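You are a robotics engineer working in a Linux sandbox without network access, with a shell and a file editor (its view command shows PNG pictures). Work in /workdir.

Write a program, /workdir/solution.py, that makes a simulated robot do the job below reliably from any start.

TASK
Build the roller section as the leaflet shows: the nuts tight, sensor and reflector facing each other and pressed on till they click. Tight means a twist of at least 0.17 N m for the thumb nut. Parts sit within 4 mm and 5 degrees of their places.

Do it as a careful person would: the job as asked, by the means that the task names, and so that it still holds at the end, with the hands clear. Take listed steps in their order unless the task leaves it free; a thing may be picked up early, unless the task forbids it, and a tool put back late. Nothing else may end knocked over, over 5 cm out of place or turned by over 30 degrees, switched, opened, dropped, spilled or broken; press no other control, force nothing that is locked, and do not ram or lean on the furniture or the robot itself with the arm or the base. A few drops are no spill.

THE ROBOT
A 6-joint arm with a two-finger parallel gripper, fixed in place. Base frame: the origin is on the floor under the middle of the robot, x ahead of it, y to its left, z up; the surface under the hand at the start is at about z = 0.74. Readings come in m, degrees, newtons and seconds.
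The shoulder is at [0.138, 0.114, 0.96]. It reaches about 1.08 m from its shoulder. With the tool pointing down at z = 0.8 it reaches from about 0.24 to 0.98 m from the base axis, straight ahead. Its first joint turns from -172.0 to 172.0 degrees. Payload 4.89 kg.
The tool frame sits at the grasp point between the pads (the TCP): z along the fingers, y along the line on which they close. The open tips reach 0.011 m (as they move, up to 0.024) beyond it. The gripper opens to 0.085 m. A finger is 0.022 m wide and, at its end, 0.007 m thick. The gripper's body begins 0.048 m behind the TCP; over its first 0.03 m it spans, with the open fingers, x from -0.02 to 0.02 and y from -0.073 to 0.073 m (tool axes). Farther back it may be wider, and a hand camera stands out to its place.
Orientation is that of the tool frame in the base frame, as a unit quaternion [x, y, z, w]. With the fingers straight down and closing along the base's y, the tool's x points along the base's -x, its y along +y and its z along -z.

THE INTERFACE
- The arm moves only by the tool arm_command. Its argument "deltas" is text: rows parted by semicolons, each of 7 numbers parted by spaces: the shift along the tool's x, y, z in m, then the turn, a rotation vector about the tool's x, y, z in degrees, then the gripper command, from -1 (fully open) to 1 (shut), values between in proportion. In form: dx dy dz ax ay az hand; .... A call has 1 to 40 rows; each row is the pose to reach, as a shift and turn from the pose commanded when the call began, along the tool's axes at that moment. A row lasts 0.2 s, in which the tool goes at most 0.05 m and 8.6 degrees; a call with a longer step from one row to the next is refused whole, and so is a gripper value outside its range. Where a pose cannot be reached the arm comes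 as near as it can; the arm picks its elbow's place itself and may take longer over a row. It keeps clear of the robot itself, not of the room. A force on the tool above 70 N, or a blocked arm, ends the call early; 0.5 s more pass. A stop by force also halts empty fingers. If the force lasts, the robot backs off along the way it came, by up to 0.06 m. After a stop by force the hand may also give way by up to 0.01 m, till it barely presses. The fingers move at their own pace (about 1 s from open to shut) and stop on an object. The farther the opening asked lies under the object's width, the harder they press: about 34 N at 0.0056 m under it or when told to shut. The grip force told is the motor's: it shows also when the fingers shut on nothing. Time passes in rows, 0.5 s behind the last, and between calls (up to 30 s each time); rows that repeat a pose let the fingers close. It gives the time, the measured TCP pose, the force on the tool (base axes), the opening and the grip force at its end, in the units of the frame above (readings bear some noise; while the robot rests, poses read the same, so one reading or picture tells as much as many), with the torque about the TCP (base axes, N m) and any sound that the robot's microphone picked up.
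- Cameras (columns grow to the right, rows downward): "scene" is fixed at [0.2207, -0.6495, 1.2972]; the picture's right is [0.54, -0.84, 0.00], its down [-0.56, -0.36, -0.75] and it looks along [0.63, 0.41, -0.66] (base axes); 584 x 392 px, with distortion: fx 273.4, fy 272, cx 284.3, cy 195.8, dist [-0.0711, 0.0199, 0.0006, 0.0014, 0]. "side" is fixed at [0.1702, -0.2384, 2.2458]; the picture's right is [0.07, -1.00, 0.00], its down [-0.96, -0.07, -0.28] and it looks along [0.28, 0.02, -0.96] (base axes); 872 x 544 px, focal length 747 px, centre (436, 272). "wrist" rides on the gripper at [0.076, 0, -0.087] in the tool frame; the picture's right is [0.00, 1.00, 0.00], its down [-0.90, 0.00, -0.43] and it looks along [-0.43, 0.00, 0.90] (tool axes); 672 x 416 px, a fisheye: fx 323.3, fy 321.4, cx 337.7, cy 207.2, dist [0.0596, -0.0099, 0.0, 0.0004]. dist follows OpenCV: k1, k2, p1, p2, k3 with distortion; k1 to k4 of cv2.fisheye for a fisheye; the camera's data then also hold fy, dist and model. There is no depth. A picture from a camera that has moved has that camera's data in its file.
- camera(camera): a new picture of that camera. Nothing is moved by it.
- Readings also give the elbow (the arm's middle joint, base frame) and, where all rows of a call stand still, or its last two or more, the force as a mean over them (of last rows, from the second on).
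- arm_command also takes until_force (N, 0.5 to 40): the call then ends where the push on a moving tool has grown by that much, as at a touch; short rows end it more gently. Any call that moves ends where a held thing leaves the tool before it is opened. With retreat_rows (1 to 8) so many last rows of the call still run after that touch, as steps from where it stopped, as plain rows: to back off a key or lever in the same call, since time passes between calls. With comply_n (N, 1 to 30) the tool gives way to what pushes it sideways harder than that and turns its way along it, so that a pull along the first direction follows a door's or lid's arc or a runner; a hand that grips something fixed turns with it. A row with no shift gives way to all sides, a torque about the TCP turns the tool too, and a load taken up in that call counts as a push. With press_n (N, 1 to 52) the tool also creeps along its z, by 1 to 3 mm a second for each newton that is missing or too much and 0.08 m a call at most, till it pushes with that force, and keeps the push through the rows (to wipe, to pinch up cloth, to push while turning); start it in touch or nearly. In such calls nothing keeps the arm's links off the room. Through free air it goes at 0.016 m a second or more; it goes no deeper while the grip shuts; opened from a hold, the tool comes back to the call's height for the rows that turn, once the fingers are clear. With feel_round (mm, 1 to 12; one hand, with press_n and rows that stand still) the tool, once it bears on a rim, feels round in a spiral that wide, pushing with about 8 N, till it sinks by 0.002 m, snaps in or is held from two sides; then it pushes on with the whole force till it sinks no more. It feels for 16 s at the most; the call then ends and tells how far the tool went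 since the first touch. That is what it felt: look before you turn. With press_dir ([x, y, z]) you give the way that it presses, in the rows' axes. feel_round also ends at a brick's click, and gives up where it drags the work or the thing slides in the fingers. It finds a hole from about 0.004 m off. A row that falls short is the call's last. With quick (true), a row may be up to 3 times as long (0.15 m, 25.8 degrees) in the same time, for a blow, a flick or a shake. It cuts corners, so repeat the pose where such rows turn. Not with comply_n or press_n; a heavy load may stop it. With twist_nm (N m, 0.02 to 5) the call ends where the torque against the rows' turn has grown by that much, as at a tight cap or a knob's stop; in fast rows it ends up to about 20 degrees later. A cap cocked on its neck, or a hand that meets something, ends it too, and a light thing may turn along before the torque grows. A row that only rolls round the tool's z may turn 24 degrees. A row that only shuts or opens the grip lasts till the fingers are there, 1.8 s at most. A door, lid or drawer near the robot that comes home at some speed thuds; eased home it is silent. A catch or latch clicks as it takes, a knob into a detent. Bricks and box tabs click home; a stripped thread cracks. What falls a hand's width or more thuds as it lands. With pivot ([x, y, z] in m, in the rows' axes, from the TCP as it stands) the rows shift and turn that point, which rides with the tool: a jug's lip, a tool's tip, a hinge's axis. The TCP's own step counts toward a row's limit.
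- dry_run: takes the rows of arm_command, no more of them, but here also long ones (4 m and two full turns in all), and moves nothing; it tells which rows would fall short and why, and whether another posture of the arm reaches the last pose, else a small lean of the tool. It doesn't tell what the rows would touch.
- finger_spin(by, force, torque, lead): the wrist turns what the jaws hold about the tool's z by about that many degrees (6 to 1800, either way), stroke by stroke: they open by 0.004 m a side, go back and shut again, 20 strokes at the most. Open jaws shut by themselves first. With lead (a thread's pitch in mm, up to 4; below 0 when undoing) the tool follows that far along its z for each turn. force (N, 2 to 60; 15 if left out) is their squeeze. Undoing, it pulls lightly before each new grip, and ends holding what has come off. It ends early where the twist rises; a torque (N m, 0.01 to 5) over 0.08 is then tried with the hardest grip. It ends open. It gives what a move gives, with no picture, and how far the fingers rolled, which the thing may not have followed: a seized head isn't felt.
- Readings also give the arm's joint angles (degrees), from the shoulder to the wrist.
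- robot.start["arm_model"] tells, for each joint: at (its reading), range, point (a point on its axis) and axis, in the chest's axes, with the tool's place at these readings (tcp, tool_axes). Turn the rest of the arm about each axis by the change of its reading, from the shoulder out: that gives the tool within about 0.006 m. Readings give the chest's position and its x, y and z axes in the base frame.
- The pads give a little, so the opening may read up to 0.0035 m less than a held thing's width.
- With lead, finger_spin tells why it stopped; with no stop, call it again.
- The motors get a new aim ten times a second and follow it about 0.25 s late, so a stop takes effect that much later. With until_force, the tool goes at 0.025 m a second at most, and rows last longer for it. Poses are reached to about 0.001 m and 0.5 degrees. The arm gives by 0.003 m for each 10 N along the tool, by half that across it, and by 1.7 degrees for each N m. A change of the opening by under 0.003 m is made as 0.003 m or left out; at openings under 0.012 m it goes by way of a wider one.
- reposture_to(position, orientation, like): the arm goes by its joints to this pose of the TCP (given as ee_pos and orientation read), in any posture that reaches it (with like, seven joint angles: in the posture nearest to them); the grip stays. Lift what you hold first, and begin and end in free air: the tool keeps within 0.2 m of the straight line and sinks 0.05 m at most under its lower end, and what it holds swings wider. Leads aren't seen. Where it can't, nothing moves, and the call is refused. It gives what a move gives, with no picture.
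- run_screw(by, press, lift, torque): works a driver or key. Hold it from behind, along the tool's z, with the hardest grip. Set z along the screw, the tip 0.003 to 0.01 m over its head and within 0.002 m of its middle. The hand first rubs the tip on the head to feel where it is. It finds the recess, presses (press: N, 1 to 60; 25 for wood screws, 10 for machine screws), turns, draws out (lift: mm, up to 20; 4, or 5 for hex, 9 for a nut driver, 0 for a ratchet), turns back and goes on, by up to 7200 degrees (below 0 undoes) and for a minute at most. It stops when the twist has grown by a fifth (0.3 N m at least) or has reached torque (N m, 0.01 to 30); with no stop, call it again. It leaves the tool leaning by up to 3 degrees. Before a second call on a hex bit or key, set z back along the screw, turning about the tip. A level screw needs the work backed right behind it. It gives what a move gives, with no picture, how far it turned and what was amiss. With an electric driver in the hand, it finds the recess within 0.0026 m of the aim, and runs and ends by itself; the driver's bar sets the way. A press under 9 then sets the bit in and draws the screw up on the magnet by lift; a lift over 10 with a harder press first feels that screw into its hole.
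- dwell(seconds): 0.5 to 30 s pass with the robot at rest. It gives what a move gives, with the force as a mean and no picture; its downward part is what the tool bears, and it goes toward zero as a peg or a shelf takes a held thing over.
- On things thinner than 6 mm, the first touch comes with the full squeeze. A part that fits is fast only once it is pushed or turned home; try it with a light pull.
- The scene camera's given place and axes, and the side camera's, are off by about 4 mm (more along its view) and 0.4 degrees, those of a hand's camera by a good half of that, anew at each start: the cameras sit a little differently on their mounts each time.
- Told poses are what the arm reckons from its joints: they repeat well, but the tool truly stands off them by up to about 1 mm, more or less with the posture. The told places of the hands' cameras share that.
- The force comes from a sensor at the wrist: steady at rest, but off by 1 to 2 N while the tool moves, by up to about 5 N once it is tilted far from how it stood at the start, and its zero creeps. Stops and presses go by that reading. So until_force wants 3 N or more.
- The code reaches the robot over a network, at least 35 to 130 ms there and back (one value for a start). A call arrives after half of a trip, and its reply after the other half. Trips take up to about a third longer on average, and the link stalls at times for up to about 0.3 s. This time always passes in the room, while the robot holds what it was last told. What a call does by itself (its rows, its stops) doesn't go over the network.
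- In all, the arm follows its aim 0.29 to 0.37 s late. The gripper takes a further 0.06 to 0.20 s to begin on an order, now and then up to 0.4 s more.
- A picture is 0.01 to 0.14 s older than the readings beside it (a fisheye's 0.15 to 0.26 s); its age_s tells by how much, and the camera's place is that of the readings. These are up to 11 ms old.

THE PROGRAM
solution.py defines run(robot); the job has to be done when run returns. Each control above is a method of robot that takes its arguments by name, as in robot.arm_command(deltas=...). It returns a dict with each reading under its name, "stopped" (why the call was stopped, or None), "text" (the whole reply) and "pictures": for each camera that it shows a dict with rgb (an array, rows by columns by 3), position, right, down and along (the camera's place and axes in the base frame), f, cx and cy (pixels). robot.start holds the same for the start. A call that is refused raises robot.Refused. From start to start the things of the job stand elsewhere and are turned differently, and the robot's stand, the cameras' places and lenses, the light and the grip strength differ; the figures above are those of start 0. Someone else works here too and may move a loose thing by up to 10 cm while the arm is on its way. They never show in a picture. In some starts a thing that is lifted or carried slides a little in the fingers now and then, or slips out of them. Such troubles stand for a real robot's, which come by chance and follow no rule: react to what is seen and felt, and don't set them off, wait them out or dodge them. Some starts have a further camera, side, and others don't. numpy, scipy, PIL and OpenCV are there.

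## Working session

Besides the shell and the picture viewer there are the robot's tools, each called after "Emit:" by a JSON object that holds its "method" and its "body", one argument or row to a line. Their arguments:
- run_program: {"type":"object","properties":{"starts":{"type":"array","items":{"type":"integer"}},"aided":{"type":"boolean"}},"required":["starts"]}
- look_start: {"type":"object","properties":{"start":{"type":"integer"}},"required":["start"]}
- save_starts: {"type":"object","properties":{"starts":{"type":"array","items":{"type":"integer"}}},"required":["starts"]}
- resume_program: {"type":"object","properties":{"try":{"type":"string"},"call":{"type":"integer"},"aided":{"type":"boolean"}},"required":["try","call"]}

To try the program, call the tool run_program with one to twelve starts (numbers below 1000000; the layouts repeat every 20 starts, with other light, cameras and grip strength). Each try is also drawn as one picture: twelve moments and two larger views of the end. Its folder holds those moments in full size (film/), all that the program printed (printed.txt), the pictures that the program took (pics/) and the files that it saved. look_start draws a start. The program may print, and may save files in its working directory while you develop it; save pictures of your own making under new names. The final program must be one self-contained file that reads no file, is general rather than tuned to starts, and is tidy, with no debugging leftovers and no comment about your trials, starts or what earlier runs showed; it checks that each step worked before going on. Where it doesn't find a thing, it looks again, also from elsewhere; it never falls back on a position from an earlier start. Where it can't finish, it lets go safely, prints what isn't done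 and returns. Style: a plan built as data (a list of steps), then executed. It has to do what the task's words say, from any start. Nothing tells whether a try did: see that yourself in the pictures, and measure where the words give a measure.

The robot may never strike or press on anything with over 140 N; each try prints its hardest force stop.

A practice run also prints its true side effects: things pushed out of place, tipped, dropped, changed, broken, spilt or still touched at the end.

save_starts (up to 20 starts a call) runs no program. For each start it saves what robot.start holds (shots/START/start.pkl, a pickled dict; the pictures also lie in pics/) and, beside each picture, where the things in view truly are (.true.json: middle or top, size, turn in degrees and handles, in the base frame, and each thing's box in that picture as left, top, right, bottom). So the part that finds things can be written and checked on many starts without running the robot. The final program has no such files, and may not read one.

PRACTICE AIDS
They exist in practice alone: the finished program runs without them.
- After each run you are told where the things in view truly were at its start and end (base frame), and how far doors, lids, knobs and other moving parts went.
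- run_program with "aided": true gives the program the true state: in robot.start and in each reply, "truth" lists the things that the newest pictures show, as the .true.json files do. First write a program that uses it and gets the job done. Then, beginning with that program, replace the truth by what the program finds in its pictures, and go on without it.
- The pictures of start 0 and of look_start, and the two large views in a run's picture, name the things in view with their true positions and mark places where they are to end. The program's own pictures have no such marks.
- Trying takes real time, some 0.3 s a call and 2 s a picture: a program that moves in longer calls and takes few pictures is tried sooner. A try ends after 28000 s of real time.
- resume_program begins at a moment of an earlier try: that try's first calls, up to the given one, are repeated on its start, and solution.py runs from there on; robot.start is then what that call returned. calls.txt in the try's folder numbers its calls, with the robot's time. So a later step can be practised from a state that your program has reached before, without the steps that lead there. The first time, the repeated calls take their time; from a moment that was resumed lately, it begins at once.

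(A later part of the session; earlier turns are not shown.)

Emit:
{"method": "run_program", "body": {
  "starts": [21,22,23,24,25,28,29,31,35,37,38,39]
}}

```text
start 21: the program ran to its end; ended at 15 s after 10 calls; force stops 0; side effects: none; picture: runs/005_start21/film.png
truly, at the start (base frame, m): roller frame middle [0.708, -0.023, 0.77], turned -90.0 degrees; steel roller middle [0.68, 0.414, 0.764], turned -90.0 degrees; steel roller middle [0.68, 0.264, 0.764], turned -90.0 degrees; steel roller middle [0.68, 0.216, 0.764], turned -90.0 degrees; brake roller middle [0.68, 0.364, 0.764], turned -90.0 degrees; steel roller middle [0.68, 0.314, 0.764], turned -90.0 degrees; side guide middle [0.68, -0.212, 0.755], turned 4.0 degrees; side guide middle [0.681, -0.263, 0.755], turned -1.0 degrees; thumb nut middle [0.904, -0.325, 0.748], turned 2.0 degrees; thumb nut middle [0.672, -0.316, 0.748], turned -10.0 degrees; thumb nut middle [0.568, -0.392, 0.748], turned 138.0 degrees; thumb nut middle [0.79, -0.338, 0.748], turned 2.0 degrees; beam sensor middle [0.855, -0.458, 0.754], turned -15.0 degrees; reflector middle [0.632, -0.495, 0.751], turned 145.0 degrees
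truly, at the end (base frame, m): roller frame middle [0.708, -0.023, 0.77], turned -90.0 degrees; steel roller middle [0.68, 0.414, 0.764], turned -90.0 degrees; steel roller middle [0.68, 0.264, 0.764], turned -90.0 degrees; steel roller middle [0.68, 0.216, 0.764], turned -90.0 degrees; brake roller middle [0.68, 0.364, 0.764], turned -90.0 degrees; steel roller middle [0.68, 0.314, 0.764], turned -90.0 degrees; side guide middle [0.68, -0.212, 0.755], turned 4.0 degrees; side guide middle [0.681, -0.263, 0.755], turned -1.0 degrees; thumb nut middle [0.904, -0.325, 0.748], turned 2.0 degrees; thumb nut middle [0.672, -0.316, 0.748], turned -10.0 degrees; thumb nut middle [0.568, -0.392, 0.748], turned 138.0 degrees; thumb nut middle [0.79, -0.338, 0.748], turned 2.0 degrees; beam sensor middle [0.855, -0.458, 0.754], turned -15.0 degrees; reflector middle [0.632, -0.495, 0.751], turned 145.0 degrees; leaflet middle [1.039, 0.089, 0.873], turned -71.0 degrees
True [ 8.5 21.5 82.7 90.2 89.8  0.7] [8.5, 29.3, 0.0, 58.4, 73.8, 89.9, 0.6] [0.214 0.023 1.356] [0.2651, 0.0379, 1.3312]
True [-19.3  17.2  88.7  92.2  94.  -15.9] [-18.7, 24.4, 0.0, 65.7, 76.5, 93.9, -15.4] [ 0.179 -0.041  1.366] [0.229, -0.0501, 1.3469]
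True [-47.7  28.   74.1  88.9  98.5 -32.1] [-46.5, 37.5, 0.0, 46.1, 70.2, 98.3, -30.9] [ 0.194 -0.147  1.336] [0.2431, -0.1833, 1.297]
True [-42.9  37.2  61.6 105.6  86.  -29.5] [-43.4, 42.4, 0.0, 37.5, 86.6, 86.0, -30.0] [ 0.248 -0.175  1.299] [0.273, -0.1921, 1.274]
True [-18.6  20.2  87.9 115.8  87.8 -15.6] [-18.9, 21.4, 0.0, 70.7, 99.7, 87.8, -15.8] [ 0.199 -0.047  1.359] [0.209, -0.0439, 1.3561]

start 22: the program ran to its end; ended at 12 s after 10 calls; force stops 0; side effects: none; picture: runs/005_start22/film.png
truly, at the start (base frame, m): roller frame middle [0.712, -0.041, 0.77], turned -180.0 degrees; steel roller middle [0.68, 0.364, 0.764], turned -90.0 degrees; steel roller middle [0.68, 0.214, 0.764], turned -90.0 degrees; steel roller middle [0.68, 0.166, 0.764], turned -90.0 degrees; brake roller middle [0.68, 0.314, 0.764], turned -90.0 degrees; steel roller middle [0.68, 0.264, 0.764], turned -90.0 degrees; side guide middle [0.734, -0.215, 0.755], turned -2.0 degrees; side guide middle [0.771, -0.287, 0.755], turned 2.0 degrees; thumb nut middle [0.705, -0.522, 0.748], turned 41.0 degrees; thumb nut middle [0.609, -0.33, 0.748], turned 1.0 degrees; thumb nut middle [0.704, -0.402, 0.748], turned 130.0 degrees; thumb nut middle [0.856, -0.564, 0.748], turned -67.0 degrees; beam sensor middle [0.834, -0.436, 0.754], turned 103.0 degrees; reflector middle [0.623, -0.489, 0.751], turned 87.0 degrees
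truly, at the end (base frame, m): roller frame middle [0.712, -0.041, 0.77], turned -180.0 degrees; steel roller middle [0.68, 0.364, 0.764], turned -90.0 degrees; steel roller middle [0.68, 0.214, 0.764], turned -90.0 degrees; steel roller middle [0.68, 0.166, 0.764], turned -90.0 degrees; brake roller middle [0.68, 0.314, 0.764], turned -90.0 degrees; steel roller middle [0.68, 0.264, 0.764], turned -90.0 degrees; side guide middle [0.734, -0.215, 0.755], turned -2.0 degrees; side guide middle [0.771, -0.287, 0.755], turned 2.0 degrees; thumb nut middle [0.705, -0.522, 0.748], turned 41.0 degrees; thumb nut middle [0.609, -0.33, 0.748], turned 1.0 degrees; thumb nut middle [0.704, -0.402, 0.748], turned 130.0 degrees; thumb nut middle [0.856, -0.564, 0.748], turned -67.0 degrees; beam sensor middle [0.834, -0.436, 0.754], turned 103.0 degrees; reflector middle [0.623, -0.489, 0.751], turned 87.0 degrees; leaflet middle [1.048, 0.023, 0.873], turned -83.0 degrees
True [ 8.5 21.4 82.9 90.5 89.9  0.9] [8.5, 29.2, 0.0, 58.5, 73.9, 89.9, 0.9] [0.214 0.023 1.356] [0.264, 0.038, 1.3309]
True [-19.3  17.3  88.6  92.2  93.9 -16.1] [-18.7, 24.6, 0.0, 65.6, 76.4, 93.8, -15.5] [ 0.179 -0.042  1.366] [0.2298, -0.05, 1.347]
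True [-47.7  27.9  74.1  88.5  98.5 -31.8] [-46.5, 37.6, 0.0, 45.9, 69.9, 98.3, -30.7] [ 0.194 -0.147  1.336] [0.243, -0.1831, 1.2969]
True [-42.8  37.1  61.6 105.6  86.3 -29.7] [-43.3, 42.3, 0.0, 37.6, 86.8, 86.2, -30.1] [ 0.248 -0.174  1.299] [0.2731, -0.191, 1.274]
True [-18.6  20.2  88.1 116.1  87.7 -15.4] [-19.0, 21.3, 0.0, 71.0, 100.0, 87.7, -15.8] [ 0.199 -0.047  1.359] [0.2079, -0.0441, 1.356]

start 23: the program ran to its end; ended at 12 s after 10 calls; force stops 0; side effects: none; picture: runs/005_start23/film.png
truly, at the start (base frame, m): roller frame middle [0.697, -0.139, 0.77], turned -80.0 degrees; steel roller middle [0.68, 0.264, 0.764], turned -90.0 degrees; steel roller middle [0.68, 0.114, 0.764], turned -90.0 degrees; steel roller middle [0.68, 0.066, 0.764], turned -90.0 degrees; brake roller middle [0.68, 0.214, 0.764], turned -90.0 degrees; steel roller middle [0.68, 0.164, 0.764], turned -90.0 degrees; side guide middle [0.651, -0.357, 0.755], turned 3.0 degrees; side guide middle [0.694, -0.406, 0.755], turned 1.0 degrees; thumb nut middle [0.874, -0.37, 0.748], turned -79.0 degrees; thumb nut middle [0.659, -0.569, 0.748], turned -157.0 degrees; thumb nut middle [0.717, -0.501, 0.748], turned -47.0 degrees; thumb nut middle [0.604, -0.535, 0.748], turned 154.0 degrees; beam sensor middle [0.924, -0.497, 0.754], turned -57.0 degrees; reflector middle [0.814, -0.613, 0.751], turned -50.0 degrees
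truly, at the end (base frame, m): roller frame middle [0.697, -0.139, 0.77], turned -80.0 degrees; steel roller middle [0.68, 0.264, 0.764], turned -90.0 degrees; steel roller middle [0.68, 0.114, 0.764], turned -90.0 degrees; steel roller middle [0.68, 0.066, 0.764], turned -90.0 degrees; brake roller middle [0.68, 0.214, 0.764], turned -90.0 degrees; steel roller middle [0.68, 0.164, 0.764], turned -90.0 degrees; side guide middle [0.651, -0.357, 0.755], turned 3.0 degrees; side guide middle [0.694, -0.406, 0.755], turned 1.0 degrees; thumb nut middle [0.874, -0.37, 0.748], turned -79.0 degrees; thumb nut middle [0.659, -0.569, 0.748], turned -157.0 degrees; thumb nut middle [0.717, -0.501, 0.748], turned -47.0 degrees; thumb nut middle [0.604, -0.535, 0.748], turned 154.0 degrees; beam sensor middle [0.924, -0.497, 0.754], turned -57.0 degrees; reflector middle [0.814, -0.613, 0.751], turned -50.0 degrees; leaflet middle [1.038, -0.099, 0.873], turned -80.0 degrees
True [ 8.5 21.6 82.6 90.1 89.9  0.9] [8.4, 29.4, 0.0, 58.3, 73.8, 89.8, 0.9] [0.215 0.023 1.355] [0.265, 0.0381, 1.33]
True [-19.2  17.4  88.5  92.1  94.1 -16.2] [-18.6, 24.6, 0.0, 65.6, 76.4, 93.8, -15.5] [ 0.18  -0.042  1.366] [0.2299, -0.05, 1.347]
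True [-47.7  27.8  74.3  88.9  98.1 -32. ] [-46.7, 37.3, 0.0, 46.5, 70.4, 97.8, -30.9] [ 0.193 -0.147  1.336] [0.242, -0.1821, 1.298]
True [-42.8  37.2  61.6 105.6  86.2 -29.3] [-43.3, 42.5, 0.0, 37.4, 86.5, 86.2, -29.9] [ 0.249 -0.175  1.299] [0.2742, -0.1919, 1.2728]
True [-18.6  20.   88.5 116.3  87.8 -15.8] [-18.9, 20.9, 0.0, 71.6, 100.4, 87.8, -16.2] [ 0.198 -0.047  1.36 ] [0.2061, -0.0431, 1.3571]

start 24: the program ran to its end; ended at 15 s after 10 calls; force stops 0; side effects: none; picture: runs/005_start24/film.png
truly, at the start (base frame, m): roller frame middle [0.518, -0.136, 0.77], turned -8.0 degrees; steel roller middle [0.53, 0.264, 0.764], turned -90.0 degrees; steel roller middle [0.53, 0.114, 0.764], turned -90.0 degrees; steel roller middle [0.53, 0.066, 0.764], turned -90.0 degrees; brake roller middle [0.53, 0.214, 0.764], turned -90.0 degrees; steel roller middle [0.53, 0.164, 0.764], turned -90.0 degrees; side guide middle [0.542, -0.345, 0.755], turned 8.0 degrees; side guide middle [0.527, -0.401, 0.755], turned 0.0 degrees; thumb nut middle [0.472, -0.448, 0.748], turned 77.0 degrees; thumb nut middle [0.814, -0.538, 0.748], turned 1.0 degrees; thumb nut middle [0.618, -0.653, 0.748], turned 149.0 degrees; thumb nut middle [0.427, -0.646, 0.748], turned 126.0 degrees; beam sensor middle [0.565, -0.494, 0.754], turned 103.0 degrees; reflector middle [0.708, -0.473, 0.751], turned 110.0 degrees
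truly, at the end (base frame, m): roller frame middle [0.518, -0.136, 0.77], turned -8.0 degrees; steel roller middle [0.53, 0.264, 0.764], turned -90.0 degrees; steel roller middle [0.53, 0.114, 0.764], turned -90.0 degrees; steel roller middle [0.53, 0.066, 0.764], turned -90.0 degrees; brake roller middle [0.53, 0.214, 0.764], turned -90.0 degrees; steel roller middle [0.53, 0.164, 0.764], turned -90.0 degrees; side guide middle [0.542, -0.345, 0.755], turned 8.0 degrees; side guide middle [0.527, -0.401, 0.755], turned 0.0 degrees; thumb nut middle [0.472, -0.448, 0.748], turned 77.0 degrees; thumb nut middle [0.814, -0.538, 0.748], turned 1.0 degrees; thumb nut middle [0.618, -0.653, 0.748], turned 149.0 degrees; thumb nut middle [0.427, -0.646, 0.748], turned 126.0 degrees; beam sensor middle [0.565, -0.494, 0.754], turned 103.0 degrees; reflector middle [0.708, -0.473, 0.751], turned 110.0 degrees; leaflet middle [0.887, -0.08, 0.873], turned -106.0 degrees
True [ 8.5 21.7 82.6 90.3 90.   1. ] [8.5, 29.5, 0.0, 58.2, 73.7, 89.9, 0.9] [0.215 0.023 1.355] [0.266, 0.038, 1.3301]
True [-19.3  17.2  89.   92.7  93.9 -16. ] [-18.7, 24.3, 0.0, 66.1, 76.8, 93.8, -15.4] [ 0.178 -0.041  1.366] [0.2279, -0.0491, 1.347]
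True [-47.6  28.2  73.7  88.3  98.5 -32. ] [-46.4, 38.0, 0.0, 45.3, 69.5, 98.2, -30.9] [ 0.196 -0.148  1.335] [0.245, -0.185, 1.2951]
True [-42.9  37.2  61.6 105.7  85.8 -29.6] [-43.5, 42.4, 0.0, 37.5, 86.7, 85.8, -30.1] [ 0.248 -0.175  1.299] [0.2732, -0.1919, 1.2739]
True [-18.5  20.2  88.2 116.2  88.1 -15.4] [-18.8, 21.3, 0.0, 71.1, 100.2, 88.1, -15.7] [ 0.199 -0.047  1.359] [0.2078, -0.043, 1.3561]

start 25: the program ran to its end; ended at 13 s after 10 calls; force stops 0; side effects: none; picture: runs/005_start25/film.png
truly, at the start (base frame, m): roller frame middle [0.706, -0.089, 0.77], turned -177.0 degrees; steel roller middle [0.63, 0.314, 0.764], turned -90.0 degrees; steel roller middle [0.63, 0.164, 0.764], turned -90.0 degrees; steel roller middle [0.63, 0.116, 0.764], turned -90.0 degrees; brake roller middle [0.63, 0.264, 0.764], turned -90.0 degrees; steel roller middle [0.63, 0.214, 0.764], turned -90.0 degrees; side guide middle [0.633, -0.304, 0.755], turned -2.0 degrees; side guide middle [0.704, -0.36, 0.755], turned 1.0 degrees; thumb nut middle [0.615, -0.459, 0.748], turned -2.0 degrees; thumb nut middle [0.527, -0.486, 0.748], turned -144.0 degrees; thumb nut middle [0.873, -0.595, 0.748], turned 177.0 degrees; thumb nut middle [0.726, -0.46, 0.748], turned 28.0 degrees; beam sensor middle [0.499, -0.245, 0.754], turned -54.0 degrees; reflector middle [0.607, -0.565, 0.751], turned -73.0 degrees
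truly, at the end (base frame, m): roller frame middle [0.706, -0.089, 0.77], turned -177.0 degrees; steel roller middle [0.63, 0.314, 0.764], turned -90.0 degrees; steel roller middle [0.63, 0.164, 0.764], turned -90.0 degrees; steel roller middle [0.63, 0.116, 0.764], turned -90.0 degrees; brake roller middle [0.63, 0.264, 0.764], turned -90.0 degrees; steel roller middle [0.63, 0.214, 0.764], turned -90.0 degrees; side guide middle [0.633, -0.304, 0.755], turned -2.0 degrees; side guide middle [0.704, -0.36, 0.755], turned 1.0 degrees; thumb nut middle [0.615, -0.459, 0.748], turned -2.0 degrees; thumb nut middle [0.527, -0.486, 0.748], turned -144.0 degrees; thumb nut middle [0.873, -0.595, 0.748], turned 177.0 degrees; thumb nut middle [0.726, -0.46, 0.748], turned 28.0 degrees; beam sensor middle [0.499, -0.245, 0.754], turned -54.0 degrees; reflector middle [0.607, -0.565, 0.751], turned -73.0 degrees; leaflet middle [1.014, -0.049, 0.873], turned -96.0 degrees
True [ 8.5 21.6 82.7 90.2 90.   0.6] [8.5, 29.4, 0.0, 58.3, 73.7, 90.0, 0.6] [0.215 0.023 1.355] [0.2651, 0.038, 1.3298]
True [-19.5  16.9  89.3  92.6  93.5 -15.9] [-18.9, 24.0, 0.0, 66.5, 76.9, 93.4, -15.4] [ 0.176 -0.041  1.367] [0.2261, -0.049, 1.3481]
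True [-47.6  28.   73.7  88.5  98.6 -32. ] [-46.4, 37.8, 0.0, 45.3, 69.6, 98.4, -30.7] [ 0.194 -0.147  1.335] [0.2452, -0.184, 1.2962]
True [-42.8  37.2  61.8 105.9  86.1 -29.4] [-43.3, 42.3, 0.0, 37.8, 87.0, 86.0, -30.0] [ 0.248 -0.175  1.299] [0.2731, -0.1911, 1.2751]
True [-18.6  20.3  88.1 116.1  87.9 -15.7] [-18.9, 21.3, 0.0, 71.0, 100.0, 87.8, -16.0] [ 0.199 -0.047  1.359] [0.2088, -0.0432, 1.3559]

start 28: the program ran to its end; ended at 16 s after 10 calls; force stops 0; side effects: none; picture: runs/005_start28/film.png
truly, at the start (base frame, m): roller frame middle [0.56, -0.102, 0.77], turned 10.0 degrees; steel roller middle [0.53, 0.314, 0.764], turned -90.0 degrees; steel roller middle [0.53, 0.164, 0.764], turned -90.0 degrees; steel roller middle [0.53, 0.116, 0.764], turned -90.0 degrees; brake roller middle [0.53, 0.264, 0.764], turned -90.0 degrees; steel roller middle [0.53, 0.214, 0.764], turned -90.0 degrees; side guide middle [0.547, -0.306, 0.755], turned 1.0 degrees; side guide middle [0.523, -0.623, 0.755], turned -179.0 degrees; thumb nut middle [0.405, -0.366, 0.748], turned -90.0 degrees; thumb nut middle [0.474, -0.453, 0.748], turned -171.0 degrees; thumb nut middle [0.697, -0.375, 0.748], turned 43.0 degrees; thumb nut middle [0.504, -0.351, 0.748], turned 58.0 degrees; beam sensor middle [0.569, -0.433, 0.754], turned -39.0 degrees; reflector middle [0.686, -0.537, 0.751], turned 116.0 degrees
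truly, at the end (base frame, m): roller frame middle [0.56, -0.102, 0.77], turned 10.0 degrees; steel roller middle [0.53, 0.314, 0.764], turned -90.0 degrees; steel roller middle [0.53, 0.164, 0.764], turned -90.0 degrees; steel roller middle [0.53, 0.116, 0.764], turned -90.0 degrees; brake roller middle [0.53, 0.264, 0.764], turned -90.0 degrees; steel roller middle [0.53, 0.214, 0.764], turned -90.0 degrees; side guide middle [0.547, -0.306, 0.755], turned 1.0 degrees; side guide middle [0.523, -0.623, 0.755], turned -179.0 degrees; thumb nut middle [0.405, -0.366, 0.748], turned -90.0 degrees; thumb nut middle [0.474, -0.453, 0.748], turned -171.0 degrees; thumb nut middle [0.697, -0.375, 0.748], turned 43.0 degrees; thumb nut middle [0.504, -0.351, 0.748], turned 58.0 degrees; beam sensor middle [0.569, -0.433, 0.754], turned -39.0 degrees; reflector middle [0.686, -0.537, 0.751], turned 116.0 degrees; leaflet middle [0.906, -0.081, 0.873], turned -92.0 degrees
True [ 8.5 21.5 82.7 90.2 89.9  0.7] [8.5, 29.5, 0.0, 58.2, 73.6, 89.9, 0.7] [0.214 0.023 1.355] [0.2661, 0.0378, 1.3302]
True [-19.3  17.1  89.   92.6  93.8 -16.1] [-18.7, 24.3, 0.0, 66.1, 76.9, 93.7, -15.5] [ 0.178 -0.042  1.366] [0.2278, -0.0499, 1.3469]
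True [-47.7  28.   73.7  88.   98.4 -31.8] [-46.5, 37.8, 0.0, 45.5, 69.5, 98.2, -30.8] [ 0.194 -0.148  1.335] [0.2439, -0.184, 1.296]
True [-42.7  37.1  62.  106.2  86.3 -29.5] [-43.2, 42.1, 0.0, 38.2, 87.4, 86.2, -29.9] [ 0.248 -0.174  1.299] [0.2719, -0.1901, 1.2758]
True [-18.6  20.   88.3 116.1  87.9 -15.7] [-18.9, 21.1, 0.0, 71.2, 100.0, 87.8, -16.1] [ 0.198 -0.046  1.359] [0.207, -0.043, 1.3572]

start 29: the program ran to its end; ended at 14 s after 10 calls; force stops 0; side effects: none; picture: runs/005_start29/film.png
truly, at the start (base frame, m): roller frame middle [0.596, -0.039, 0.77], turned -175.0 degrees; steel roller middle [0.53, 0.364, 0.764], turned -90.0 degrees; steel roller middle [0.53, 0.214, 0.764], turned -90.0 degrees; steel roller middle [0.53, 0.166, 0.764], turned -90.0 degrees; brake roller middle [0.53, 0.314, 0.764], turned -90.0 degrees; steel roller middle [0.53, 0.264, 0.764], turned -90.0 degrees; side guide middle [0.545, -0.252, 0.755], turned 0.0 degrees; side guide middle [0.527, -0.303, 0.755], turned 2.0 degrees; thumb nut middle [0.498, -0.472, 0.748], turned -25.0 degrees; thumb nut middle [0.368, -0.154, 0.748], turned 156.0 degrees; thumb nut middle [0.396, -0.543, 0.748], turned 116.0 degrees; thumb nut middle [0.434, -0.416, 0.748], turned -33.0 degrees; beam sensor middle [0.535, -0.401, 0.754], turned 107.0 degrees; reflector middle [0.346, -0.418, 0.751], turned -40.0 degrees
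truly, at the end (base frame, m): roller frame middle [0.596, -0.039, 0.77], turned -175.0 degrees; steel roller middle [0.53, 0.364, 0.764], turned -90.0 degrees; steel roller middle [0.53, 0.214, 0.764], turned -90.0 degrees; steel roller middle [0.53, 0.166, 0.764], turned -90.0 degrees; brake roller middle [0.53, 0.314, 0.764], turned -90.0 degrees; steel roller middle [0.53, 0.264, 0.764], turned -90.0 degrees; side guide middle [0.545, -0.252, 0.755], turned 0.0 degrees; side guide middle [0.527, -0.303, 0.755], turned 2.0 degrees; thumb nut middle [0.498, -0.472, 0.748], turned -25.0 degrees; thumb nut middle [0.368, -0.154, 0.748], turned 156.0 degrees; thumb nut middle [0.396, -0.543, 0.748], turned 116.0 degrees; thumb nut middle [0.434, -0.416, 0.748], turned -33.0 degrees; beam sensor middle [0.535, -0.401, 0.754], turned 107.0 degrees; reflector middle [0.346, -0.418, 0.751], turned -40.0 degrees; leaflet middle [0.898, -0.077, 0.873], turned -84.0 degrees
True [ 8.5 21.6 82.5 90.1 89.8  0.7] [8.4, 29.5, 0.0, 58.1, 73.6, 89.9, 0.7] [0.215 0.023 1.355] [0.2659, 0.0379, 1.33]
True [-19.3  17.   89.1  92.7  93.7 -16. ] [-18.8, 24.1, 0.0, 66.3, 77.0, 93.6, -15.5] [ 0.177 -0.041  1.366] [0.226, -0.0491, 1.3481]
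True [-47.6  28.   73.8  88.5  98.5 -31.9] [-46.5, 37.7, 0.0, 45.5, 69.7, 98.3, -30.8] [ 0.194 -0.147  1.335] [0.2442, -0.1841, 1.296]
True [-42.7  37.2  61.6 105.5  86.4 -29.6] [-43.2, 42.5, 0.0, 37.4, 86.6, 86.4, -30.1] [ 0.249 -0.175  1.298] [0.274, -0.1909, 1.274]
True [-18.6  20.2  88.2 116.4  87.8 -15.4] [-19.0, 21.1, 0.0, 71.3, 100.4, 87.7, -15.9] [ 0.199 -0.047  1.359] [0.2069, -0.0431, 1.3559]

start 31: the program ran to its end; ended at 12 s after 10 calls; force stops 0; side effects: none; picture: runs/005_start31/film.png
truly, at the start (base frame, m): roller frame middle [0.655, -0.142, 0.77], turned -94.0 degrees; steel roller middle [0.68, 0.264, 0.764], turned -90.0 degrees; steel roller middle [0.68, 0.114, 0.764], turned -90.0 degrees; steel roller middle [0.68, 0.066, 0.764], turned -90.0 degrees; brake roller middle [0.68, 0.214, 0.764], turned -90.0 degrees; steel roller middle [0.68, 0.164, 0.764], turned -90.0 degrees; side guide middle [0.762, -0.34, 0.755], turned -3.0 degrees; side guide middle [0.752, -0.45, 0.755], turned -1.0 degrees; thumb nut middle [0.531, -0.585, 0.748], turned 139.0 degrees; thumb nut middle [0.835, -0.628, 0.748], turned 106.0 degrees; thumb nut middle [0.687, -0.542, 0.748], turned -13.0 degrees; thumb nut middle [0.701, -0.495, 0.748], turned -79.0 degrees; beam sensor middle [0.528, -0.432, 0.754], turned 153.0 degrees; reflector middle [0.808, -0.543, 0.751], turned 53.0 degrees
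truly, at the end (base frame, m): roller frame middle [0.655, -0.142, 0.77], turned -94.0 degrees; steel roller middle [0.68, 0.264, 0.764], turned -90.0 degrees; steel roller middle [0.68, 0.114, 0.764], turned -90.0 degrees; steel roller middle [0.68, 0.066, 0.764], turned -90.0 degrees; brake roller middle [0.68, 0.214, 0.764], turned -90.0 degrees; steel roller middle [0.68, 0.164, 0.764], turned -90.0 degrees; side guide middle [0.762, -0.34, 0.755], turned -3.0 degrees; side guide middle [0.752, -0.45, 0.755], turned -1.0 degrees; thumb nut middle [0.531, -0.585, 0.748], turned 139.0 degrees; thumb nut middle [0.835, -0.628, 0.748], turned 106.0 degrees; thumb nut middle [0.687, -0.542, 0.748], turned -13.0 degrees; thumb nut middle [0.701, -0.495, 0.748], turned -79.0 degrees; beam sensor middle [0.528, -0.432, 0.754], turned 153.0 degrees; reflector middle [0.808, -0.543, 0.751], turned 53.0 degrees; leaflet middle [1.05, -0.181, 0.873], turned -96.0 degrees
True [ 8.5 21.6 82.6 90.  89.9  0.7] [8.5, 29.5, 0.0, 58.1, 73.5, 90.0, 0.6] [0.215 0.023 1.355] [0.266, 0.038, 1.33]
True [-19.3  17.   89.   92.6  93.9 -15.8] [-18.7, 24.2, 0.0, 66.1, 76.7, 93.7, -15.3] [ 0.178 -0.041  1.366] [0.2269, -0.0491, 1.348]
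True [-47.7  28.1  73.6  88.   98.3 -31.7] [-46.6, 37.9, 0.0, 45.3, 69.4, 98.0, -30.7] [ 0.195 -0.148  1.335] [0.2449, -0.185, 1.2951]
True [-42.8  37.   62.1 106.2  85.9 -29.8] [-43.4, 41.9, 0.0, 38.5, 87.4, 85.9, -30.3] [ 0.248 -0.174  1.3  ] [0.271, -0.19, 1.2769]
True [-18.6  20.2  88.1 115.8  88.1 -15.6] [-18.9, 21.3, 0.0, 71.0, 99.8, 88.0, -15.9] [ 0.199 -0.047  1.359] [0.2082, -0.0431, 1.3561]

start 35: the program ran to its end; ended at 12 s after 10 calls; force stops 0; side effects: none; picture: runs/005_start35/film.png
truly, at the start (base frame, m): roller frame middle [0.627, 0.023, 0.77], turned -92.0 degrees; steel roller middle [0.68, 0.414, 0.764], turned -90.0 degrees; steel roller middle [0.68, 0.264, 0.764], turned -90.0 degrees; steel roller middle [0.68, 0.216, 0.764], turned -90.0 degrees; brake roller middle [0.68, 0.364, 0.764], turned -90.0 degrees; steel roller middle [0.68, 0.314, 0.764], turned -90.0 degrees; side guide middle [0.769, -0.231, 0.755], turned -3.0 degrees; side guide middle [0.561, -0.356, 0.755], turned 92.0 degrees; thumb nut middle [0.707, -0.333, 0.748], turned -66.0 degrees; thumb nut middle [0.617, -0.347, 0.748], turned 64.0 degrees; thumb nut middle [0.742, -0.482, 0.748], turned 51.0 degrees; thumb nut middle [0.679, -0.425, 0.748], turned -58.0 degrees; beam sensor middle [0.82, -0.012, 0.754], turned -65.0 degrees; reflector middle [0.832, -0.133, 0.751], turned -31.0 degrees
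truly, at the end (base frame, m): roller frame middle [0.627, 0.023, 0.77], turned -92.0 degrees; steel roller middle [0.68, 0.414, 0.764], turned -90.0 degrees; steel roller middle [0.68, 0.264, 0.764], turned -90.0 degrees; steel roller middle [0.68, 0.216, 0.764], turned -90.0 degrees; brake roller middle [0.68, 0.364, 0.764], turned -90.0 degrees; steel roller middle [0.68, 0.314, 0.764], turned -90.0 degrees; side guide middle [0.769, -0.231, 0.755], turned -3.0 degrees; side guide middle [0.561, -0.356, 0.755], turned 92.0 degrees; thumb nut middle [0.707, -0.333, 0.748], turned -66.0 degrees; thumb nut middle [0.617, -0.347, 0.748], turned 64.0 degrees; thumb nut middle [0.742, -0.482, 0.748], turned 51.0 degrees; thumb nut middle [0.679, -0.425, 0.748], turned -58.0 degrees; beam sensor middle [0.82, -0.012, 0.754], turned -65.0 degrees; reflector middle [0.832, -0.133, 0.751], turned -31.0 degrees; leaflet middle [1.031, 0.095, 0.873], turned -78.0 degrees
True [ 8.5 21.5 82.7 90.2 89.8  0.7] [8.4, 29.4, 0.0, 58.4, 73.7, 89.8, 0.7] [0.215 0.023 1.355] [0.2651, 0.037, 1.33]
True [-19.3  16.9  89.2  92.7  93.9 -15.9] [-18.7, 24.1, 0.0, 66.2, 76.9, 93.7, -15.4] [ 0.177 -0.041  1.367] [0.227, -0.0491, 1.3481]
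True [-47.7  28.1  73.7  88.2  98.4 -31.9] [-46.5, 37.8, 0.0, 45.3, 69.6, 98.2, -30.8] [ 0.195 -0.148  1.335] [0.2441, -0.184, 1.2961]
True [-42.8  37.1  62.  106.1  86.2 -29.6] [-43.3, 42.1, 0.0, 38.1, 87.2, 86.1, -30.0] [ 0.248 -0.174  1.299] [0.2719, -0.1898, 1.2751]
True [-18.5  20.2  88.  116.1  88.1 -15.7] [-18.8, 21.3, 0.0, 70.9, 100.0, 88.1, -16.0] [ 0.199 -0.047  1.359] [0.2081, -0.0431, 1.356]

start 37: the program ran to its end; ended at 13 s after 10 calls; force stops 0; side effects: none; picture: runs/005_start37/film.png
truly, at the start (base frame, m): roller frame middle [0.772, -0.044, 0.77], turned -180.0 degrees; steel roller middle [0.73, 0.364, 0.764], turned -90.0 degrees; steel roller middle [0.73, 0.214, 0.764], turned -90.0 degrees; steel roller middle [0.73, 0.166, 0.764], turned -90.0 degrees; brake roller middle [0.73, 0.314, 0.764], turned -90.0 degrees; steel roller middle [0.73, 0.264, 0.764], turned -90.0 degrees; side guide middle [0.76, -0.254, 0.755], turned 0.0 degrees; side guide middle [0.703, -0.299, 0.755], turned 3.0 degrees; thumb nut middle [0.968, -0.439, 0.748], turned -71.0 degrees; thumb nut middle [0.569, -0.038, 0.748], turned 158.0 degrees; thumb nut middle [0.64, -0.484, 0.748], turned 117.0 degrees; thumb nut middle [0.928, -0.382, 0.748], turned -141.0 degrees; beam sensor middle [0.753, -0.399, 0.754], turned 167.0 degrees; reflector middle [0.716, -0.537, 0.751], turned -31.0 degrees
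truly, at the end (base frame, m): roller frame middle [0.772, -0.044, 0.77], turned -180.0 degrees; steel roller middle [0.73, 0.364, 0.764], turned -90.0 degrees; steel roller middle [0.73, 0.214, 0.764], turned -90.0 degrees; steel roller middle [0.73, 0.166, 0.764], turned -90.0 degrees; brake roller middle [0.73, 0.314, 0.764], turned -90.0 degrees; steel roller middle [0.73, 0.264, 0.764], turned -90.0 degrees; side guide middle [0.76, -0.254, 0.755], turned 0.0 degrees; side guide middle [0.703, -0.299, 0.755], turned 3.0 degrees; thumb nut middle [0.968, -0.439, 0.748], turned -71.0 degrees; thumb nut middle [0.569, -0.038, 0.748], turned 158.0 degrees; thumb nut middle [0.64, -0.484, 0.748], turned 117.0 degrees; thumb nut middle [0.928, -0.382, 0.748], turned -141.0 degrees; beam sensor middle [0.753, -0.399, 0.754], turned 167.0 degrees; reflector middle [0.716, -0.537, 0.751], turned -31.0 degrees
True [ 8.5 21.5 82.7 90.3 89.7  0.7] [8.5, 29.3, 0.0, 58.4, 73.8, 89.8, 0.7] [0.214 0.023 1.355] [0.265, 0.0379, 1.3309]
True [-19.3  17.   89.   92.7  94.1 -16. ] [-18.6, 24.2, 0.0, 66.1, 76.9, 94.0, -15.4] [ 0.177 -0.041  1.366] [0.2271, -0.0488, 1.3479]
True [-47.6  28.1  73.7  88.   98.7 -31.8] [-46.4, 37.9, 0.0, 45.3, 69.3, 98.4, -30.6] [ 0.195 -0.148  1.335] [0.2449, -0.185, 1.295]
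True [-43.   37.   61.9 106.   86.  -29.8] [-43.5, 42.1, 0.0, 38.1, 87.1, 85.9, -30.3] [ 0.247 -0.174  1.299] [0.2722, -0.1909, 1.275]
True [-18.5  20.4  87.7 116.1  88.  -15.1] [-18.8, 21.4, 0.0, 70.8, 100.2, 87.9, -15.4] [ 0.201 -0.047  1.358] [0.209, -0.0428, 1.3561]

start 38: the program ran to its end; ended at 14 s after 10 calls; force stops 0; side effects: none; picture: runs/005_start38/film.png
truly, at the start (base frame, m): roller frame middle [0.675, -0.006, 0.77], turned 174.0 degrees; steel roller middle [0.63, 0.414, 0.764], turned -90.0 degrees; steel roller middle [0.63, 0.264, 0.764], turned -90.0 degrees; steel roller middle [0.63, 0.216, 0.764], turned -90.0 degrees; brake roller middle [0.63, 0.364, 0.764], turned -90.0 degrees; steel roller middle [0.63, 0.314, 0.764], turned -90.0 degrees; side guide middle [0.917, -0.426, 0.755], turned -100.0 degrees; side guide middle [0.602, -0.301, 0.755], turned 1.0 degrees; thumb nut middle [0.609, -0.35, 0.748], turned 8.0 degrees; thumb nut middle [0.583, -0.524, 0.748], turned 19.0 degrees; thumb nut middle [0.557, -0.207, 0.748], turned -12.0 degrees; thumb nut middle [0.645, -0.463, 0.748], turned 156.0 degrees; beam sensor middle [0.681, -0.218, 0.754], turned -113.0 degrees; reflector middle [0.775, -0.383, 0.751], turned -80.0 degrees
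truly, at the end (base frame, m): roller frame middle [0.675, -0.006, 0.77], turned 174.0 degrees; steel roller middle [0.63, 0.414, 0.764], turned -90.0 degrees; steel roller middle [0.63, 0.264, 0.764], turned -90.0 degrees; steel roller middle [0.63, 0.216, 0.764], turned -90.0 degrees; brake roller middle [0.63, 0.364, 0.764], turned -90.0 degrees; steel roller middle [0.63, 0.314, 0.764], turned -90.0 degrees; side guide middle [0.917, -0.426, 0.755], turned -100.0 degrees; side guide middle [0.602, -0.301, 0.755], turned 1.0 degrees; thumb nut middle [0.609, -0.35, 0.748], turned 8.0 degrees; thumb nut middle [0.583, -0.524, 0.748], turned 19.0 degrees; thumb nut middle [0.557, -0.207, 0.748], turned -12.0 degrees; thumb nut middle [0.645, -0.463, 0.748], turned 156.0 degrees; beam sensor middle [0.681, -0.218, 0.754], turned -113.0 degrees; reflector middle [0.775, -0.383, 0.751], turned -80.0 degrees; leaflet middle [1.004, 0.111, 0.873], turned -92.0 degrees
True [ 8.5 21.4 82.8 90.1 89.7  0.7] [8.4, 29.3, 0.0, 58.3, 73.6, 89.7, 0.6] [0.213 0.023 1.356] [0.265, 0.0371, 1.331]
True [-19.3  17.1  88.8  92.5  94.1 -16.3] [-18.6, 24.3, 0.0, 65.9, 76.8, 94.0, -15.6] [ 0.178 -0.041  1.366] [0.2281, -0.0489, 1.347]
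True [-47.8  27.8  74.2  88.4  98.4 -31.8] [-46.6, 37.5, 0.0, 45.9, 69.7, 98.1, -30.7] [ 0.193 -0.147  1.336] [0.2431, -0.1828, 1.2969]
True [-42.8  37.1  62.  106.2  86.4 -29.4] [-43.3, 42.1, 0.0, 38.2, 87.3, 86.2, -29.9] [ 0.248 -0.174  1.299] [0.2722, -0.1901, 1.2761]
True [-18.7  20.   88.2 115.9  87.5 -15.9] [-19.1, 21.1, 0.0, 71.0, 99.8, 87.4, -16.2] [ 0.198 -0.047  1.359] [0.207, -0.0444, 1.3558]

start 39: the program ran to its end; ended at 13 s after 10 calls; force stops 0; side effects: none; picture: runs/005_start39/film.png
truly, at the start (base frame, m): roller frame middle [0.74, -0.056, 0.77], turned -168.0 degrees; steel roller middle [0.68, 0.364, 0.764], turned -90.0 degrees; steel roller middle [0.68, 0.214, 0.764], turned -90.0 degrees; steel roller middle [0.68, 0.166, 0.764], turned -90.0 degrees; brake roller middle [0.68, 0.314, 0.764], turned -90.0 degrees; steel roller middle [0.68, 0.264, 0.764], turned -90.0 degrees; side guide middle [0.678, -0.26, 0.755], turned -3.0 degrees; side guide middle [0.757, -0.304, 0.755], turned 0.0 degrees; thumb nut middle [0.591, -0.381, 0.748], turned -72.0 degrees; thumb nut middle [0.53, -0.37, 0.748], turned 129.0 degrees; thumb nut middle [0.663, -0.405, 0.748], turned 44.0 degrees; thumb nut middle [0.9, -0.412, 0.748], turned 2.0 degrees; beam sensor middle [0.702, -0.498, 0.754], turned -90.0 degrees; reflector middle [0.897, -0.492, 0.751], turned 56.0 degrees
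truly, at the end (base frame, m): roller frame middle [0.74, -0.056, 0.77], turned -168.0 degrees; steel roller middle [0.68, 0.364, 0.764], turned -90.0 degrees; steel roller middle [0.68, 0.214, 0.764], turned -90.0 degrees; steel roller middle [0.68, 0.166, 0.764], turned -90.0 degrees; brake roller middle [0.68, 0.314, 0.764], turned -90.0 degrees; steel roller middle [0.68, 0.264, 0.764], turned -90.0 degrees; side guide middle [0.678, -0.26, 0.755], turned -3.0 degrees; side guide middle [0.757, -0.304, 0.755], turned 0.0 degrees; thumb nut middle [0.591, -0.381, 0.748], turned -72.0 degrees; thumb nut middle [0.53, -0.37, 0.748], turned 129.0 degrees; thumb nut middle [0.663, -0.405, 0.748], turned 44.0 degrees; thumb nut middle [0.9, -0.412, 0.748], turned 2.0 degrees; beam sensor middle [0.702, -0.498, 0.754], turned -90.0 degrees; reflector middle [0.897, -0.492, 0.751], turned 56.0 degrees; leaflet middle [1.053, -0.171, 0.873], turned -93.0 degrees
True [ 8.5 21.5 82.6 90.1 89.8  0.7] [8.4, 29.4, 0.0, 58.2, 73.6, 89.8, 0.6] [0.214 0.023 1.355] [0.2649, 0.038, 1.3299]
True [-19.4  17.   89.   92.6  93.7 -16. ] [-18.8, 24.1, 0.0, 66.3, 77.0, 93.6, -15.4] [ 0.177 -0.041  1.366] [0.2268, -0.0501, 1.3482]
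True [-47.6  28.1  73.6  88.5  98.7 -31.9] [-46.4, 37.8, 0.0, 45.5, 69.9, 98.4, -30.8] [ 0.195 -0.148  1.335] [0.2449, -0.1839, 1.2961]
True [-42.8  37.2  61.5 105.5  86.2 -29.4] [-43.3, 42.5, 0.0, 37.2, 86.4, 86.2, -29.8] [ 0.248 -0.174  1.299] [0.274, -0.1919, 1.2732]
True [-18.6  20.   88.4 116.3  87.9 -15.9] [-18.9, 20.9, 0.0, 71.5, 100.4, 87.9, -16.1] [ 0.198 -0.046  1.359] [0.206, -0.0429, 1.3571]
```

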